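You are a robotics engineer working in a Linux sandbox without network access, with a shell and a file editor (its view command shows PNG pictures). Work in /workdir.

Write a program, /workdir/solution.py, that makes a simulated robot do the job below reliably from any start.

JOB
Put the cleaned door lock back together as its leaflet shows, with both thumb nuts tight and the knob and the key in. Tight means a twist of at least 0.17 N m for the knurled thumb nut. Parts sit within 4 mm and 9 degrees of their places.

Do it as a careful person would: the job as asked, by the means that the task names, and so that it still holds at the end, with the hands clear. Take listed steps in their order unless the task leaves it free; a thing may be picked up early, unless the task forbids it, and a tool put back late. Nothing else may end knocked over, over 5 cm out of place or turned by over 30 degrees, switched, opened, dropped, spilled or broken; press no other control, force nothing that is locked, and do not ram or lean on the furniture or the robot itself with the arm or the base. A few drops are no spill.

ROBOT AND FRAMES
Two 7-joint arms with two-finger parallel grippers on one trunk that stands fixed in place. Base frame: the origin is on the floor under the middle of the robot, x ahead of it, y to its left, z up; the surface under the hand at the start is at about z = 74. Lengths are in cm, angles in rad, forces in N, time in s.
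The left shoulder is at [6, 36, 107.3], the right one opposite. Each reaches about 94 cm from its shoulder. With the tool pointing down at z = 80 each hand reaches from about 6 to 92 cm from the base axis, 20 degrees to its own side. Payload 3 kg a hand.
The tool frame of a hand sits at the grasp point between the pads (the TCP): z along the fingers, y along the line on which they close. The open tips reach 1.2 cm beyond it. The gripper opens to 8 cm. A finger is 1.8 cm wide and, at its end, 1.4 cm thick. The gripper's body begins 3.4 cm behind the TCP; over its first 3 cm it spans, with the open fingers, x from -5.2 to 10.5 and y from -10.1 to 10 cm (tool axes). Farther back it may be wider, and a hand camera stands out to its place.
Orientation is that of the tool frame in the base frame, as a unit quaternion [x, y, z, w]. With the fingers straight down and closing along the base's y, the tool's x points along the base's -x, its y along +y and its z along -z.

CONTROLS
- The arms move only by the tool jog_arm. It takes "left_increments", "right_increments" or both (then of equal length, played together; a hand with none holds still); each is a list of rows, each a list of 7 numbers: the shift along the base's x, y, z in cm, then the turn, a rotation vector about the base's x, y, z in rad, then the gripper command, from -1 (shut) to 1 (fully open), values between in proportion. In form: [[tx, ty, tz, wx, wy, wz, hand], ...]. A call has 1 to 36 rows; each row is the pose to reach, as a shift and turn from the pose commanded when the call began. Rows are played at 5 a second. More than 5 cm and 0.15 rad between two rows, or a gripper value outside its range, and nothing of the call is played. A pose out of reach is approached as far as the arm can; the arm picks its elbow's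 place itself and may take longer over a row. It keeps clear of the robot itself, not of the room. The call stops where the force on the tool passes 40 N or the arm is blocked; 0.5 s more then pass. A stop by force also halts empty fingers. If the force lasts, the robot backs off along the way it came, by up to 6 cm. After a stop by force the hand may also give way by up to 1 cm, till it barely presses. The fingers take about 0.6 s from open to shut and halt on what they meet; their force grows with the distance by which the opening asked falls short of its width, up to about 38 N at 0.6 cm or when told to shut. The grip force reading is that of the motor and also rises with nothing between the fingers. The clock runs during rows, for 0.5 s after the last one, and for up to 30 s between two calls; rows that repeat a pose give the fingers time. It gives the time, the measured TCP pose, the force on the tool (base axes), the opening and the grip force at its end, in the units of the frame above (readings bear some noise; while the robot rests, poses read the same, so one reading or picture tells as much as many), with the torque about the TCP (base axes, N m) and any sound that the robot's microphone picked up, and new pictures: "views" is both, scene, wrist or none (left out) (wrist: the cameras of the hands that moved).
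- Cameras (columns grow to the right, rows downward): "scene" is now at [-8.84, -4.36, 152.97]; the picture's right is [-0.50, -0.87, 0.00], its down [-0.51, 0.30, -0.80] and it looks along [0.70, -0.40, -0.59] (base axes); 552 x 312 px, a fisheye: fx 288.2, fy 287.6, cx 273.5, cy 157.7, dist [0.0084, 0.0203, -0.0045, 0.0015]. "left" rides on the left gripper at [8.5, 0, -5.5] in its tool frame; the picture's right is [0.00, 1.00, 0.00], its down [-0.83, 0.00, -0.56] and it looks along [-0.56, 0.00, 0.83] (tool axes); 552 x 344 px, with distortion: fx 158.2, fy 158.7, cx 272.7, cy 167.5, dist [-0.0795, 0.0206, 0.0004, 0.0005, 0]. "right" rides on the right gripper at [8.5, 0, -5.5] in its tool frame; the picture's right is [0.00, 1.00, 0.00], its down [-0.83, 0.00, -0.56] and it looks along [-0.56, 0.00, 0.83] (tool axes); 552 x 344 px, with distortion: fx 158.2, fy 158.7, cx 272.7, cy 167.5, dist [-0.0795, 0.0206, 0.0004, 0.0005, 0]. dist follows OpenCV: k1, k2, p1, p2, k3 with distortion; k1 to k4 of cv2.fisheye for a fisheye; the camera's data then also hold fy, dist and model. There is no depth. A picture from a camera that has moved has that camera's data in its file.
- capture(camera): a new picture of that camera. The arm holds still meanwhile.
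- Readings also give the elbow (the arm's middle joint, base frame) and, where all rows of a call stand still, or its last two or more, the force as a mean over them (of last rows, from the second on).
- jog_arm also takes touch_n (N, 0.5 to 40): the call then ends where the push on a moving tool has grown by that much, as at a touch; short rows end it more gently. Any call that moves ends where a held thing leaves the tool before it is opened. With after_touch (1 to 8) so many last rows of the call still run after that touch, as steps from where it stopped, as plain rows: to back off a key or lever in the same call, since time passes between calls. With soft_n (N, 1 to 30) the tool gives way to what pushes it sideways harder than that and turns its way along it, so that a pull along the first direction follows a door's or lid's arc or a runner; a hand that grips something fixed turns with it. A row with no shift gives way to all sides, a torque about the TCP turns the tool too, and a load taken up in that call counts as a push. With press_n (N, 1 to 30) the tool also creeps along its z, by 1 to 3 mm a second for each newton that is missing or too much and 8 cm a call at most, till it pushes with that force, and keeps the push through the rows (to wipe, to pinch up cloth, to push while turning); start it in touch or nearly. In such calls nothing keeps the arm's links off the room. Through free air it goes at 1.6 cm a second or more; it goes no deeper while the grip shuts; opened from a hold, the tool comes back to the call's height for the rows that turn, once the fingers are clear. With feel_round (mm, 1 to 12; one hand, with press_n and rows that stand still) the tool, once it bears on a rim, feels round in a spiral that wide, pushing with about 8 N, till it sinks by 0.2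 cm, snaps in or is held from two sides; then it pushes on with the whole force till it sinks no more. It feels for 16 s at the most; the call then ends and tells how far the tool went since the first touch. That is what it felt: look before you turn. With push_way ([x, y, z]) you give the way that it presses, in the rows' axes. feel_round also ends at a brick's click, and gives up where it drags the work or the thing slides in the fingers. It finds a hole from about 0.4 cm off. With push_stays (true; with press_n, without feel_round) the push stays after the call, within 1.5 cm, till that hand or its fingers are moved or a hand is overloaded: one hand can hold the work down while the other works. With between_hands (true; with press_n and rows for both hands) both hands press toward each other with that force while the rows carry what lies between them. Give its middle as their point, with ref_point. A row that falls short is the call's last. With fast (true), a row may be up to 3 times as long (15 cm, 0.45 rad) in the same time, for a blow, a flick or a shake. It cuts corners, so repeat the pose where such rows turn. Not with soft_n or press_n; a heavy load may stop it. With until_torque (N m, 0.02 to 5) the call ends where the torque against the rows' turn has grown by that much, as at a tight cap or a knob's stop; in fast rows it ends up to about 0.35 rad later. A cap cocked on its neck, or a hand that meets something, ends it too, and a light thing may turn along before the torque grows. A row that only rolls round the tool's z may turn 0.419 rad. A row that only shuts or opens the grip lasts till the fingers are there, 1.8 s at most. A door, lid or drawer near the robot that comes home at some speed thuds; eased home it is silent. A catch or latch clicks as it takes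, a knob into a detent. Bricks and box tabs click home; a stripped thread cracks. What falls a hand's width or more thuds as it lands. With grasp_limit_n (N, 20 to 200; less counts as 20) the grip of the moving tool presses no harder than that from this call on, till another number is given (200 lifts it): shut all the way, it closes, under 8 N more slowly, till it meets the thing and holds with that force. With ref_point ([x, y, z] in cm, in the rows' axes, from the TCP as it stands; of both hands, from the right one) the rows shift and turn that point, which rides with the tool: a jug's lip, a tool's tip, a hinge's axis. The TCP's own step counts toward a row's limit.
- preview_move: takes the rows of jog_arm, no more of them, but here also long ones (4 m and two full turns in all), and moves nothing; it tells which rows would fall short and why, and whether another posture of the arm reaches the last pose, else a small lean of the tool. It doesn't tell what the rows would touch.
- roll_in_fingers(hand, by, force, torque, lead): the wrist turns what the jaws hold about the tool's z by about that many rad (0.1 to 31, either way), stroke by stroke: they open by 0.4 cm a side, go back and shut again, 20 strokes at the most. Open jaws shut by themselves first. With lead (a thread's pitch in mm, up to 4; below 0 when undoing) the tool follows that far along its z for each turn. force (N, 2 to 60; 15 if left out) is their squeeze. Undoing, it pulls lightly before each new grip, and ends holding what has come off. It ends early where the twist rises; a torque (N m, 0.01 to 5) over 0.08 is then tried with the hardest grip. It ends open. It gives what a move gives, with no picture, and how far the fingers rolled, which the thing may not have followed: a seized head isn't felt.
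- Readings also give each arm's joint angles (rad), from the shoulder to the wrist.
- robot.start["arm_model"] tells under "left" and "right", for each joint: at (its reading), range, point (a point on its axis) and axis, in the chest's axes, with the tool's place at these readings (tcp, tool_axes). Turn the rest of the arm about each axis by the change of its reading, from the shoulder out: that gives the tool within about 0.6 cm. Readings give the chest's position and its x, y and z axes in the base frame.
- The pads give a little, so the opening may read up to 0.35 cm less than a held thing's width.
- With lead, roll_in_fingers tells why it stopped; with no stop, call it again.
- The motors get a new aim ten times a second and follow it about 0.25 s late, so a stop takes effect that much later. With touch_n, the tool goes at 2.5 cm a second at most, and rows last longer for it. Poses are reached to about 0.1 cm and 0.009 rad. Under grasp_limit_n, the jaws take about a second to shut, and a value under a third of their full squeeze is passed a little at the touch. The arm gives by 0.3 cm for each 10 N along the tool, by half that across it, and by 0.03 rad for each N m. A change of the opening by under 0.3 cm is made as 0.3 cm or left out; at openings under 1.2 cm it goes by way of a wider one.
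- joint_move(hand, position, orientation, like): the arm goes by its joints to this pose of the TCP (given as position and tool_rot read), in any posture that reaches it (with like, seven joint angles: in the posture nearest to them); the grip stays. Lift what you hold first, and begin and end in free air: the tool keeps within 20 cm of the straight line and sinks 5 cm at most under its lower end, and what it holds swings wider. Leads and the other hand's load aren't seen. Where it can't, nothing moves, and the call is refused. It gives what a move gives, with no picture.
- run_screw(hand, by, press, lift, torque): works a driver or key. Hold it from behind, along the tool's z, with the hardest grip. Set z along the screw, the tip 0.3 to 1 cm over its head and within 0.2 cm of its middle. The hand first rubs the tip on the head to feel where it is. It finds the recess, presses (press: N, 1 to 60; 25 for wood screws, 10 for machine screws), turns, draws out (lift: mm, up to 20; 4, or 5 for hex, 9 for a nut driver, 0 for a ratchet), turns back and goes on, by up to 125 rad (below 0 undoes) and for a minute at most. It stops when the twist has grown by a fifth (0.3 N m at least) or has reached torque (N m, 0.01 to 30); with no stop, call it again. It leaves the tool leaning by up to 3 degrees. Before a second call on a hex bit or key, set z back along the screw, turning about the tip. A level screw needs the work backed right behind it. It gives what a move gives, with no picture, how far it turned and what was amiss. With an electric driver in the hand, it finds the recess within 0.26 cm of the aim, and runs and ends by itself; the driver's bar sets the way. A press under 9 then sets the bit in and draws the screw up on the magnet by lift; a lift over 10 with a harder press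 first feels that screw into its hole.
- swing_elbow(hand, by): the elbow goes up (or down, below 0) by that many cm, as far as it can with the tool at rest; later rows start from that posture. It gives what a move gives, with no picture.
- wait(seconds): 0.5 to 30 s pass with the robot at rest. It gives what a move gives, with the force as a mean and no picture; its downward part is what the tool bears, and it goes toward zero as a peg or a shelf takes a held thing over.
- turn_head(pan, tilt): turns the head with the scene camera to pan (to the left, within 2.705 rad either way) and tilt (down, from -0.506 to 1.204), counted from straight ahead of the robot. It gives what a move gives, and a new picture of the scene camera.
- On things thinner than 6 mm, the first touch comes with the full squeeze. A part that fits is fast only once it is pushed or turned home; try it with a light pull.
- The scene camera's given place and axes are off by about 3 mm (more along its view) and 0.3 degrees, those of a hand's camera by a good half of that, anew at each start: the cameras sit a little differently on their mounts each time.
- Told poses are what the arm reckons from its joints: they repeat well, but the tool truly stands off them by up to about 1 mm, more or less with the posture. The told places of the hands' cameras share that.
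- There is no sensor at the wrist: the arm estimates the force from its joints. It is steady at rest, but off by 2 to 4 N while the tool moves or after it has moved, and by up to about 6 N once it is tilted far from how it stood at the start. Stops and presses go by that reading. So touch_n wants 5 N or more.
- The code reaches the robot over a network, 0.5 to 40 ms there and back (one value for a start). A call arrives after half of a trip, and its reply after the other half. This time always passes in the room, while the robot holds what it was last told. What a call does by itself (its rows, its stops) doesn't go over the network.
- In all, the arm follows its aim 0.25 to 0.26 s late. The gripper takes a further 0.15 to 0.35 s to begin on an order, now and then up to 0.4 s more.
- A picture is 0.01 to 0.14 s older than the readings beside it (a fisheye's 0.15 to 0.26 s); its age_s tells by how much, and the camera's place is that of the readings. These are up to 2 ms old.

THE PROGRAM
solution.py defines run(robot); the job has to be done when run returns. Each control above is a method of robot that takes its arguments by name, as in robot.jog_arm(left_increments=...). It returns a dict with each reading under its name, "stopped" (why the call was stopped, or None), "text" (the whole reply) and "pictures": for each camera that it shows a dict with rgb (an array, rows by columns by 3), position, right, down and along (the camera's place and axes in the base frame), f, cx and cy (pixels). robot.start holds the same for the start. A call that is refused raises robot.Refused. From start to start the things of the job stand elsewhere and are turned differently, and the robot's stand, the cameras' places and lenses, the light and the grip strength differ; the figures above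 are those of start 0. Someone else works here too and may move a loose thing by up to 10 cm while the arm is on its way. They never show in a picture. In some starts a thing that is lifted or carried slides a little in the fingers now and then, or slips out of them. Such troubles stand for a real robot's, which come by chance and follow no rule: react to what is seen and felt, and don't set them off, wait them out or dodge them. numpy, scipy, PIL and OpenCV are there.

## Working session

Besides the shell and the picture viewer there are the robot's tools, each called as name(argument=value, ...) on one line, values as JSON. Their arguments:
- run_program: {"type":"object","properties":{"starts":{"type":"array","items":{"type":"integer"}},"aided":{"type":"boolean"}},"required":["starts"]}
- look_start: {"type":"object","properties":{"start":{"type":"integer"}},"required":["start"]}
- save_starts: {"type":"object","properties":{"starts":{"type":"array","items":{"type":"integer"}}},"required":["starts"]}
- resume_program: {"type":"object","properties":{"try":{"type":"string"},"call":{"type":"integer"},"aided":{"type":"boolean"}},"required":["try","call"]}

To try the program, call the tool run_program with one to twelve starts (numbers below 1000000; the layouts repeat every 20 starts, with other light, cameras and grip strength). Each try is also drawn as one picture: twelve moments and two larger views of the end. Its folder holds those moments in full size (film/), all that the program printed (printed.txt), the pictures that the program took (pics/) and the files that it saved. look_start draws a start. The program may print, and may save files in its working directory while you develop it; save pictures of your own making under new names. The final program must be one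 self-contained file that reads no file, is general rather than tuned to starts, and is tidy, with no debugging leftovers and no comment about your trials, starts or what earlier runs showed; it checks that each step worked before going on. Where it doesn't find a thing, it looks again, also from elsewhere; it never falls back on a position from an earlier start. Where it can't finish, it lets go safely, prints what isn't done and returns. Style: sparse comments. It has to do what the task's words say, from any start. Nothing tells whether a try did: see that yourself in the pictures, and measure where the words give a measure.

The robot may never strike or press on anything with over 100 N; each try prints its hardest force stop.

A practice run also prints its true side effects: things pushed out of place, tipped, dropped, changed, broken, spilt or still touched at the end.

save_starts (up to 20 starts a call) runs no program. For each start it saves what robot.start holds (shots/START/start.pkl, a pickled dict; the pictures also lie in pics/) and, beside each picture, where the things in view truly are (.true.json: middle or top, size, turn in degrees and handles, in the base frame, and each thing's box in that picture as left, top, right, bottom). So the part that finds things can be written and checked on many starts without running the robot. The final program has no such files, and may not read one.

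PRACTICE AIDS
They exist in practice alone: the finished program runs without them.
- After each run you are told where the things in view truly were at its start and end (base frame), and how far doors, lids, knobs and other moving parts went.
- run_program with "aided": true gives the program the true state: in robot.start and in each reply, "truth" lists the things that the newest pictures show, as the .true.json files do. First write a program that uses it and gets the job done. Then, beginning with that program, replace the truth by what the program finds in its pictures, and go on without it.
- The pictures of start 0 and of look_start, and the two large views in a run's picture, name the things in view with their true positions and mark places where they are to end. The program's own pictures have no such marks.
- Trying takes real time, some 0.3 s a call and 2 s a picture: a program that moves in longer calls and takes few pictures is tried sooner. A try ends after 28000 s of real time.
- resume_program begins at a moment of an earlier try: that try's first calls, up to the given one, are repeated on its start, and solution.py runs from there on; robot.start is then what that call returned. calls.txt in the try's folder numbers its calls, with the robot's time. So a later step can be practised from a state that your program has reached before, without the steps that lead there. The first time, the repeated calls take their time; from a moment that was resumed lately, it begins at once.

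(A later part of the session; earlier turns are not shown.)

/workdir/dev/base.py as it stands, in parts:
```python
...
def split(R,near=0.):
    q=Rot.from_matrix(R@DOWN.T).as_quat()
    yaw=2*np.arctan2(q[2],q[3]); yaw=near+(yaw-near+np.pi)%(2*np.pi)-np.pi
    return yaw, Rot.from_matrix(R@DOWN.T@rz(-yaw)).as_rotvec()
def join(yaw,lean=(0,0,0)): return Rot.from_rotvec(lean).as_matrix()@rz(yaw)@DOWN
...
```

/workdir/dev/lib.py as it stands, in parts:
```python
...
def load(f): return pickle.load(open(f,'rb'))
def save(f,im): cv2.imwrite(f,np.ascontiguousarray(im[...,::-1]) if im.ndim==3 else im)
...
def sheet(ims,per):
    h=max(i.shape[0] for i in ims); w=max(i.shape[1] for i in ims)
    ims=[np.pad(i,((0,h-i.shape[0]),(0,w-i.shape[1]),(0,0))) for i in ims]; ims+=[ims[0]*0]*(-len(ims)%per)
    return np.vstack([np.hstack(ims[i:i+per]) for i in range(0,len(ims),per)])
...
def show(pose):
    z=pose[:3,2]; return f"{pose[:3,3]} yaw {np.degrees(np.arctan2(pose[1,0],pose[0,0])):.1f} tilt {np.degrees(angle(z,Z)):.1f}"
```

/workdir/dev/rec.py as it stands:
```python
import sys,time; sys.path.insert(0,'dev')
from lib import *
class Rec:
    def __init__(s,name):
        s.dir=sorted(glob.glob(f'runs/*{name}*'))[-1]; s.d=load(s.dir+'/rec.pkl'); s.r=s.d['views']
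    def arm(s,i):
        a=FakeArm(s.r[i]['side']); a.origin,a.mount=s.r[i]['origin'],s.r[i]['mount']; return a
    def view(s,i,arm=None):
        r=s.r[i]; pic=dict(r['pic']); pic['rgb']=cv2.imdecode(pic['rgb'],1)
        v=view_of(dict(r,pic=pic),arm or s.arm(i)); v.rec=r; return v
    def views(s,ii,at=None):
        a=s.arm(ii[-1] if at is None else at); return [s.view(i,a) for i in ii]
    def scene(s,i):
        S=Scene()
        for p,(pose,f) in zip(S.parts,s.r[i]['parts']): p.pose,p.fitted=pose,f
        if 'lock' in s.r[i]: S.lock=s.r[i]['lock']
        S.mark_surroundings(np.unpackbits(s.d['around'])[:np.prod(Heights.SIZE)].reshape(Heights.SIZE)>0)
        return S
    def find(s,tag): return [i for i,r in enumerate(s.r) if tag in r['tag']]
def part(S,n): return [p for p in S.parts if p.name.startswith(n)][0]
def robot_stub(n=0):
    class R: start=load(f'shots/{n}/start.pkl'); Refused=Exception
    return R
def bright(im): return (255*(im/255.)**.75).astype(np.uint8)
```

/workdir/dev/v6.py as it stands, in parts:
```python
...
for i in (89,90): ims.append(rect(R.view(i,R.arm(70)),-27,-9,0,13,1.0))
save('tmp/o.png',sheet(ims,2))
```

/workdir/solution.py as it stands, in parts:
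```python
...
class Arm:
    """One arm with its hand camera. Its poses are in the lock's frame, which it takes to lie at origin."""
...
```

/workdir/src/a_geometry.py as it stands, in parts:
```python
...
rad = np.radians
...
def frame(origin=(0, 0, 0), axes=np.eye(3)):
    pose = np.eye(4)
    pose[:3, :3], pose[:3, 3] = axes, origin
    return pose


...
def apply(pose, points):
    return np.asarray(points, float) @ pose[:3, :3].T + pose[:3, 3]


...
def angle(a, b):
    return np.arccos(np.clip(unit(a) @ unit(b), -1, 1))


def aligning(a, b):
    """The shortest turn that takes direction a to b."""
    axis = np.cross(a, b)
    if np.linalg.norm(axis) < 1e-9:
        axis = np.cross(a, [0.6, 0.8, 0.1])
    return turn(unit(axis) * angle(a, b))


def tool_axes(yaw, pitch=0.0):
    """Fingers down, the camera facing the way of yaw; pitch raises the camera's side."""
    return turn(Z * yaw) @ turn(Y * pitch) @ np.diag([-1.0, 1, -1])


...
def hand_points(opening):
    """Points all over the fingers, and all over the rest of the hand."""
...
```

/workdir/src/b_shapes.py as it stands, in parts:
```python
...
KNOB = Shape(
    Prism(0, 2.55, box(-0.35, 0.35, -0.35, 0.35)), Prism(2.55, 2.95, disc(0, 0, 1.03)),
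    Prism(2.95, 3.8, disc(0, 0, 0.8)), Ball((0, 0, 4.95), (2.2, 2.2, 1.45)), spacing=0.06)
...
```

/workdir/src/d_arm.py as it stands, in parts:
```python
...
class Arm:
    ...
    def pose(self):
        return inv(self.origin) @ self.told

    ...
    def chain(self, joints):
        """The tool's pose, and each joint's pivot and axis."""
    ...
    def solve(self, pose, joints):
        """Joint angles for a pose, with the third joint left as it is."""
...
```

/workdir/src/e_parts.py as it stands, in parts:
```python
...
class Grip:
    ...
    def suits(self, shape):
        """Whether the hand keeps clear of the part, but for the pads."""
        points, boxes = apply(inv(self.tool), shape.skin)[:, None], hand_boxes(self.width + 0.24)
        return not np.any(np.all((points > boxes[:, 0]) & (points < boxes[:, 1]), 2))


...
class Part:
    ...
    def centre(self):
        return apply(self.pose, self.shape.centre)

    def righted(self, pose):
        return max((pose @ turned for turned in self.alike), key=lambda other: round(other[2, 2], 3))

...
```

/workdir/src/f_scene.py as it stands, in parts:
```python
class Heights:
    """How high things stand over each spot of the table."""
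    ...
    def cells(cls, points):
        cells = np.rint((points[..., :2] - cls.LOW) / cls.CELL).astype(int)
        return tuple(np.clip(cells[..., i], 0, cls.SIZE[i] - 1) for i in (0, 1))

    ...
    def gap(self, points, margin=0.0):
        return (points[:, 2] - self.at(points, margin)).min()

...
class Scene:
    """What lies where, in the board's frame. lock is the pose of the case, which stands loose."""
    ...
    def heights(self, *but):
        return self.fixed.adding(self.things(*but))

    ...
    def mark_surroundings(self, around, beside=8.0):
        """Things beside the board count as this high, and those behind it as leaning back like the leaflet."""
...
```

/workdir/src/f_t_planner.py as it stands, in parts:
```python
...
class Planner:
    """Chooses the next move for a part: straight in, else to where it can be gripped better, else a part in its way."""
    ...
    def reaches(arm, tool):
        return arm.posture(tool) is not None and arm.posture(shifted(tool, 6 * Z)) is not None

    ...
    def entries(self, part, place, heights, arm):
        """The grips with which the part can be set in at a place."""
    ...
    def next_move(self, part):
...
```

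```bash
cd /workdir && cat > dev/tplan.py <<'EOF'
from rec import *
def scene(n):
    poses,around,origin=load(f'tmp/scene{n}.pkl'); S=Scene(); S.mark_surroundings(around)
    for p,q in zip(S.parts,poses): p.pose=q
    R=robot_stub(n%20); A,L=Arm(R,'right'),Arm(R,'left'); A.origin=L.origin=origin
    return S,Planner(S,A,L)
def lean(t): return np.degrees(np.arccos(-np.clip(t[2,2],-1,1)))
if __name__=='__main__':
  for n in map(int,sys.argv[1:]):
    S,P=scene(n); t0=time.time(); out=[]
    for p in S.parts:
        for k in range(5):
            try: m=P.next_move(p)
            except Trouble as e: out.append(f'**{p.name} FAIL {p.centre.round(0)}'); m=None; break
            tight='' if m.opening>min(7.99,m.grip.width+1.7) else '~' if m.opening>m.grip.width+.9 else '~~'
            l=lean(m.pose@m.grip.tool); x=f"{tight}{f'L{l:.0f}' if l>3 else ''}{f'c{m.grip.cost:.1f}' if m.grip.cost else ''}"
            if m.goal is None: out.append(p.name[:3]+x); break
            g=m.part.righted(m.goal); tl=np.degrees(angle(g[:3,2],Z))
            out.append(f"[{m.arm.side[0]} {m.part.name[:3]}{x}>{apply(g,m.part.shape.centre)[:2].round(0)}{f't{tl:.0f}' if tl>1 else ''}]")
            m.part.pose=frame(g[:3,3]*[1,1,m.part.shape is KNOB],aligning(g[:3,2],Z)@g[:3,:3])
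        else: out.append('**LOOP')
        p.pose,p.fitted=p.place,True
    print(n,' '.join(out),'%.0fs'%(time.time()-t0),flush=True)
EOF
(python dev/tplan.py 20 21 22 23 24 25 26 27 28 29 > tmp/a.txt 2>&1 &  python dev/tplan.py 30 31 32 33 34 36 37 38 39 > tmp/b.txt 2>&1; wait); cat tmp/a.txt tmp/b.txt
```

```text
20 dea bra cop lat [r folL10c0.5>[  3. -14.]] fol spr cov fir [r secL20c0.5>[  6. -11.]] sec key kno 8s
21 dea bra cop **latch FAIL [ 7. 14.  1.] fol **spring FAIL [10.  7.  1.] cov [r firL20c0.5>[  6. -14.]] fir sec key kno 21s
22 [r kno>[15.  3.]] dea brac1.0 cop lat fol [l sprc2.5>[  6. -14.]] spr cov fir sec key kno 6s
23 dea bra **copper lever FAIL [ 15. -12.   1.] lat **follower FAIL [24. -0.  1.] [r kno>[15.  3.]] spr~ cov fir sec key kno 85s
24 [r sec>[-21. -14.]] [r spr>[ -9. -14.]] [r spr>[ -9. -14.]] [r spr>[ -9. -14.]] [r spr>[ -9. -14.]] **LOOP bra cop lat fol~ spr cov **first nut FAIL [ 27. -14.  -0.] sec key kno 66s
25 dea bra cop lat **follower FAIL [ 28. -13.  -0.] [r kno>[15.  3.]] spr cov fir~ [r sec~~L10c0.5>[  6. -11.]] sec key kno 18s
26 dea bra cop lat fol~L18 **spring FAIL [-21. -21.   0.] cov fir [r secL20c0.5>[  6. -14.]] sec key knoL24c1.6 18s
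27 **dead bolt FAIL [-28. -15.   0.] [r kno>[15.  3.]] brac1.0 cop lat fol~ spr cov [r fir~L20c0.5>[  6. -11.]] fir sec key kno 10s
28 dea bra cop lat [r folL20c0.5>[  6. -11.]] fol spr cov fir sec key **knob FAIL [ 2. 17.  0.] 6s
29 dea bra cop lat fol [l spr~~>[ -3. -14.]] spr cov fir sec key kno 4s
30 dea brac1.0 **copper lever FAIL [ 15. -12.   1.] lat fol spr cov fir sec~~ key kno 65s
31 dea bra cop lat [r fol>[ -6. -11.]] fol [r sprc2.5>[ -6. -11.]] spr cov fir **second nut FAIL [13. 14.  0.] key kno 13s
32 dea~~ brac1.0 cop lat fol spr cov [r firL10c0.5>[  6. -11.]] fir [r secL20c0.5>[  6. -14.]] sec key kno 10s
33 dea bra cop lat fol **spring FAIL [-27.   4.  -0.] cov fir [r secL10c0.5>[  6. -14.]] sec key kno 32s
34 [r kno>[15.  3.]] dea brac1.0 cop lat [l fol~~>[  3. -14.]] fol [r kno>[ -0. -11.]] spr cov [r fir~L42c0.5>[-15. -14.]] fir sec key kno 11s
36 dea bra cop lat folL38 **spring FAIL [-1. 14. -0.] cov [r firL20c0.5>[  6. -14.]] fir [r sec~~L28c0.5>[  3. -14.]] sec key kno 30s
37 dea bra cop lat fol spr cov fir **second nut FAIL [-11. -21.   0.] key kno 6s
38 **dead bolt FAIL [-27. -14.   1.] bra cop lat [r folL20c0.5>[  6. -11.]] fol **spring FAIL [  3. -21.  -0.] cov [r firL20c0.5>[  6. -11.]] fir sec key kno 20s
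39 dea~ bra cop lat fol **spring FAIL [25. -0.  1.] cov [r firL20c0.5>[  6. -14.]] fir [r sec~L23c0.5>[  6. -11.]] sec key kno 28s
```

```bash
cd /workdir && cat > dev/why.py <<'EOF'
from tplan import *
ims=[]
for a in sys.argv[1:]:
    n,name=a.split(':'); S,P=scene(int(n)); p=part(S,name)
    for q in S.parts[:S.parts.index(p)]: q.pose,q.fitted=q.place,True
    H=S.heights(p); rows=[]
    for g in [*p.grips,*p.carrying]:
        t=p.pose@g.tool
        if lean(t)<62 and g.suits(p.shape):
            o=float(np.clip(g.width+.5,1.3,8)); tips,body=(apply(t,x) for x in hand_points(round(o,1)))
            rows.append((H.gap(tips,.1)-.08,H.gap(body,.65)-.35,t,g))
    rows.sort(key=lambda r:-min(r[:2])); print(a,show(p.pose),'entries',len(P.entries(p,p.place,H,P.right)),'ok',sum(min(r[:2])>0 for r in rows))
    for r in rows[:3]: print('   tips %.2f body %.2f lean %.0f w %.1f'%(r[0],r[1],lean(r[2]),r[3].width),P.reaches(P.right,r[2]),P.reaches(P.left,r[2]))
    c=Heights.cells(p.centre); V=np.pad(S.heights().values,130,'edge')[c[0]:c[0]+260,c[1]:c[1]+260]
    im=cv2.applyColorMap(np.uint8(np.clip((V+1.5)/9*255,0,255)),cv2.COLORMAP_TURBO)[...,::-1].transpose(1,0,2)[::-1].copy(); cv2.putText(im,a,(3,14),0,.5,(255,255,255)); ims.append(im)
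save('tmp/o.png',sheet(ims,5))
EOF
python dev/why.py 21:lat 21:spr 23:cop 23:fol 24:dead 24:fir 25:fol 26:spr 27:dead 28:knob 30:cop 31:sec 33:spr 36:spr 37:sec 38:dead 38:spr 39:spr 34:spr
```

```text
21:lat [ 6.546 13.919 -0.175] yaw 179.3 tilt 21.0 entries 2 ok 0
   tips -0.27 body -10.57 lean 36 w 0.8 True True
   tips -0.27 body -10.57 lean 36 w 0.8 True True
   tips -0.56 body -10.59 lean 29 w 0.8 True True
21:spr [10.   7.3 -0. ] yaw 63.0 tilt 0.0 entries 2 ok 0
   tips -0.03 body 1.08 lean 10 w 3.0 True True
   tips -0.16 body 0.40 lean 20 w 3.0 True True
   tips -0.20 body 1.39 lean 10 w 1.2 True True
23:cop [ 15.02  -12.      1.025] yaw 0.0 tilt 0.0 entries 4 ok 56
   tips 0.86 body 4.27 lean 0 w 2.6 False True
   tips 0.86 body 4.27 lean 0 w 2.6 False True
   tips 0.86 body 4.27 lean 0 w 5.8 False True
23:fol [23.6  -0.1   0.01] yaw 80.0 tilt 0.0 entries 2 ok 0
   tips -0.05 body -0.73 lean 20 w 2.7 False True
   tips -0.05 body -0.73 lean 20 w 2.7 True True
   tips -0.98 body -1.47 lean 0 w 1.6 True True
24:dead [  8.197 -15.315   0.025] yaw -103.0 tilt 0.0 entries 2 ok 0
   tips -0.49 body 1.10 lean 40 w 2.6 True True
   tips -0.62 body 0.60 lean 30 w 2.6 False True
   tips -0.62 body 2.38 lean 30 w 2.6 True True
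24:fir [ 27.263 -14.313  -0.693] yaw 165.8 tilt 15.0 entries 24 ok 0
   tips -0.35 body -0.29 lean 26 w 2.4 True True
   tips -0.44 body -0.36 lean 31 w 2.4 True True
   tips -0.45 body -0.03 lean 36 w 2.4 True True
25:fol [ 27.335 -13.275  -0.081] yaw 106.9 tilt 89.5 entries 2 ok 0
   tips -0.75 body -0.71 lean 33 w 2.7 True True
   tips -0.84 body -0.39 lean 42 w 2.7 True True
   tips -1.13 body -1.09 lean 33 w 2.7 True True
26:spr [-20.664 -20.697  -0.343] yaw 122.8 tilt 21.8 entries 2 ok 2
   tips 0.04 body 2.17 lean 15 w 1.2 True False
   tips 0.04 body 2.17 lean 15 w 1.2 True True
   tips -0.08 body 1.96 lean 16 w 1.2 True True
27:dead [-28.079 -15.208  -0.447] yaw -97.2 tilt 21.5 entries 2 ok 0
   tips -0.31 body 1.03 lean 22 w 2.6 True False
   tips -0.31 body 1.03 lean 22 w 2.6 True True
   tips -0.44 body 0.64 lean 24 w 2.6 True False
28:knob [ 3.127 13.795 -0.677] yaw -168.0 tilt 69.0 entries 179 ok 0
   tips 0.24 body -0.19 lean 14 w 4.4 True True
   tips -0.56 body -0.25 lean 25 w 4.4 True True
   tips 0.71 body -1.23 lean 10 w 4.4 True True
30:cop [ 15.02  -12.      1.025] yaw 0.0 tilt 0.0 entries 1 ok 51
   tips 0.86 body 4.27 lean 0 w 2.6 False True
   tips 0.86 body 4.27 lean 0 w 2.6 False True
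   tips 0.86 body 4.27 lean 0 w 5.8 False True
31:sec [12.82  13.521 -0.216] yaw 22.3 tilt 55.9 entries 23 ok 0
   tips -0.09 body 2.02 lean 26 w 2.4 True False
   tips -0.14 body 0.42 lean 27 w 2.4 True False
   tips -0.21 body 3.32 lean 17 w 2.4 True False
33:spr [-27.4   3.7  -0.9] yaw 97.0 tilt 0.0 entries 2 ok 0
   tips -0.93 body 0.38 lean 10 w 3.0 True True
   tips -1.06 body -1.04 lean 20 w 3.0 True True
   tips -1.18 body -0.07 lean 30 w 3.0 True True
36:spr [-0.8 14.3 -0.9] yaw 0.0 tilt 0.0 entries 2 ok 0
   tips -0.55 body -0.29 lean 20 w 3.0 True True
   tips -0.67 body 2.24 lean 10 w 3.0 True True
   tips -0.78 body 2.47 lean 0 w 3.0 True True
37:sec [-10.91  -20.      0.285] yaw -2.9 tilt 88.9 entries 23 ok 14
   tips 0.36 body 2.81 lean 7 w 2.4 True True
   tips 0.36 body 2.81 lean 7 w 2.4 True True
   tips 0.32 body 2.67 lean 8 w 2.4 True True
38:dead [-27.252 -13.946  -0.216] yaw -78.8 tilt 15.9 entries 2 ok 0
   tips -0.01 body 2.13 lean 16 w 2.6 True False
   tips -0.01 body 2.13 lean 16 w 2.6 True True
   tips -0.05 body 2.02 lean 17 w 2.6 True False
38:spr [  3.113 -21.352  -0.929] yaw 138.8 tilt 0.0 entries 2 ok 0
   tips -0.48 body 1.64 lean 15 w 1.2 True True
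   tips -0.48 body 1.64 lean 15 w 1.2 True True
   tips -0.62 body 1.21 lean 18 w 1.2 True True
39:spr [25.4 -0.5 -0. ] yaw 103.0 tilt 0.0 entries 2 ok 0
   tips -0.45 body -1.51 lean 15 w 1.2 True True
   tips -0.45 body -1.80 lean 15 w 1.2 True True
   tips -0.88 body -1.95 lean 15 w 1.2 True True
34:spr [10.6  8.3 -0. ] yaw -178.0 tilt 0.0 entries 2 ok 6
   tips 0.14 body 1.55 lean 0 w 1.2 True False
   tips 0.14 body 1.55 lean 0 w 1.2 True True
   tips 0.12 body 2.63 lean 0 w 3.0 True True
```

View /workdir/tmp/o.png

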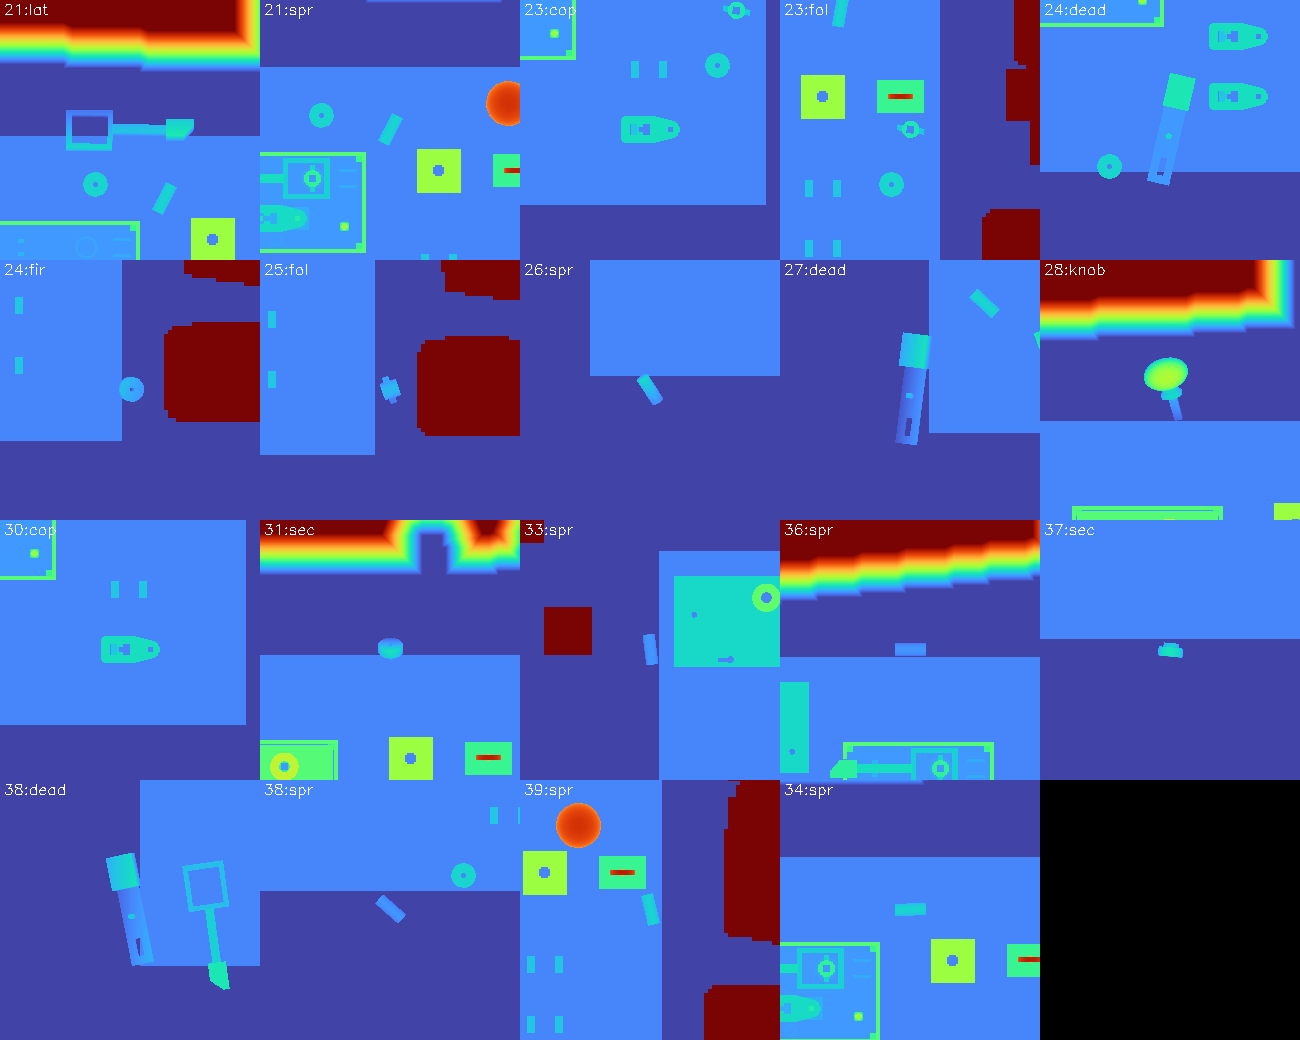

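```bash
cd /workdir && cat > dev/t8.py <<'EOF'
from tplan import *
S,P=scene(23); A=P.right
print(A.limits.T)
for z in (2,8):
  for yaw in (0,90,180):
    pose=A.origin@frame((13.8,-12,z),tool_axes(rad(yaw)))
    for sw in (0,.6,-.6,1.2,-1.2):
        g=np.array([.5,.4,sw,2.2,0,.6,0]); q=A.solve(pose,g); print(z,yaw,sw,None if q is None else (q.round(2),A.chain(q)[1][3].round(0)))
    if yaw==0: continue
    break
EOF
python dev/t8.py
```

```text
[[-2.862 -1.728 -2.862  0.105 -2.862 -0.576 -3.648]
 [ 2.862  1.728  2.862  3.037  2.862  3.124  2.077]]
2 0 0 (array([ 0.56,  0.21,  0.  ,  2.99, -0.  , -0.06,  2.14]), array([ 19., -28., 136.]))
2 0 0.6 (array([-0.37,  0.33,  0.6 ,  2.84, -1.38,  0.18, -3.13]), array([ 23., -38., 135.]))
2 0 -0.6 None
2 0 1.2 None
2 0 -1.2 None
2 90 0 (array([ 0.56,  0.21,  0.  ,  2.99, -0.  , -0.06,  0.57]), array([ 19., -28., 136.]))
2 90 0.6 None
2 90 -0.6 None
2 90 1.2 None
2 90 -1.2 (array([ 1.63,  1.03, -1.2 ,  2.68, -1.51, -0.93,  2.17]), array([ 12.,  -7., 121.]))
8 0 0 (array([ 0.56, -0.1 ,  0.  ,  3.04, -0.  ,  0.2 ,  2.14]), array([ 10., -33., 140.]))
8 0 0.6 (array([ 0.06, -0.12,  0.6 ,  3.03,  0.31,  0.21,  1.93]), array([  9., -31., 139.]))
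8 0 -0.6 (array([ 1.06, -0.11, -0.6 ,  3.03, -0.31,  0.21,  2.34]), array([ 12., -36., 139.]))
8 0 1.2 (array([-0.42, -0.19,  1.2 ,  3.  ,  0.71,  0.27,  1.66]), array([  6., -28., 139.]))
8 0 -1.2 (array([ 1.54, -0.19, -1.2 ,  3.  , -0.71,  0.27, -3.67]), array([ 14., -39., 139.]))
8 90 0 (array([ 0.56, -0.1 ,  0.  ,  3.04, -0.  ,  0.2 ,  0.57]), array([ 10., -33., 140.]))
8 90 0.6 (array([ 0.06, -0.12,  0.6 ,  3.03,  0.31,  0.21,  0.36]), array([  9., -31., 139.]))
8 90 -0.6 (array([ 1.06, -0.12, -0.6 ,  3.03, -0.31,  0.21,  0.77]), array([ 12., -36., 139.]))
8 90 1.2 (array([-0.42, -0.19,  1.2 ,  3.  ,  0.71,  0.27,  0.09]), array([  6., -28., 139.]))
8 90 -1.2 (array([ 1.54, -0.19, -1.2 ,  3.  , -0.71,  0.27,  1.04]), array([ 14., -39., 139.]))
```

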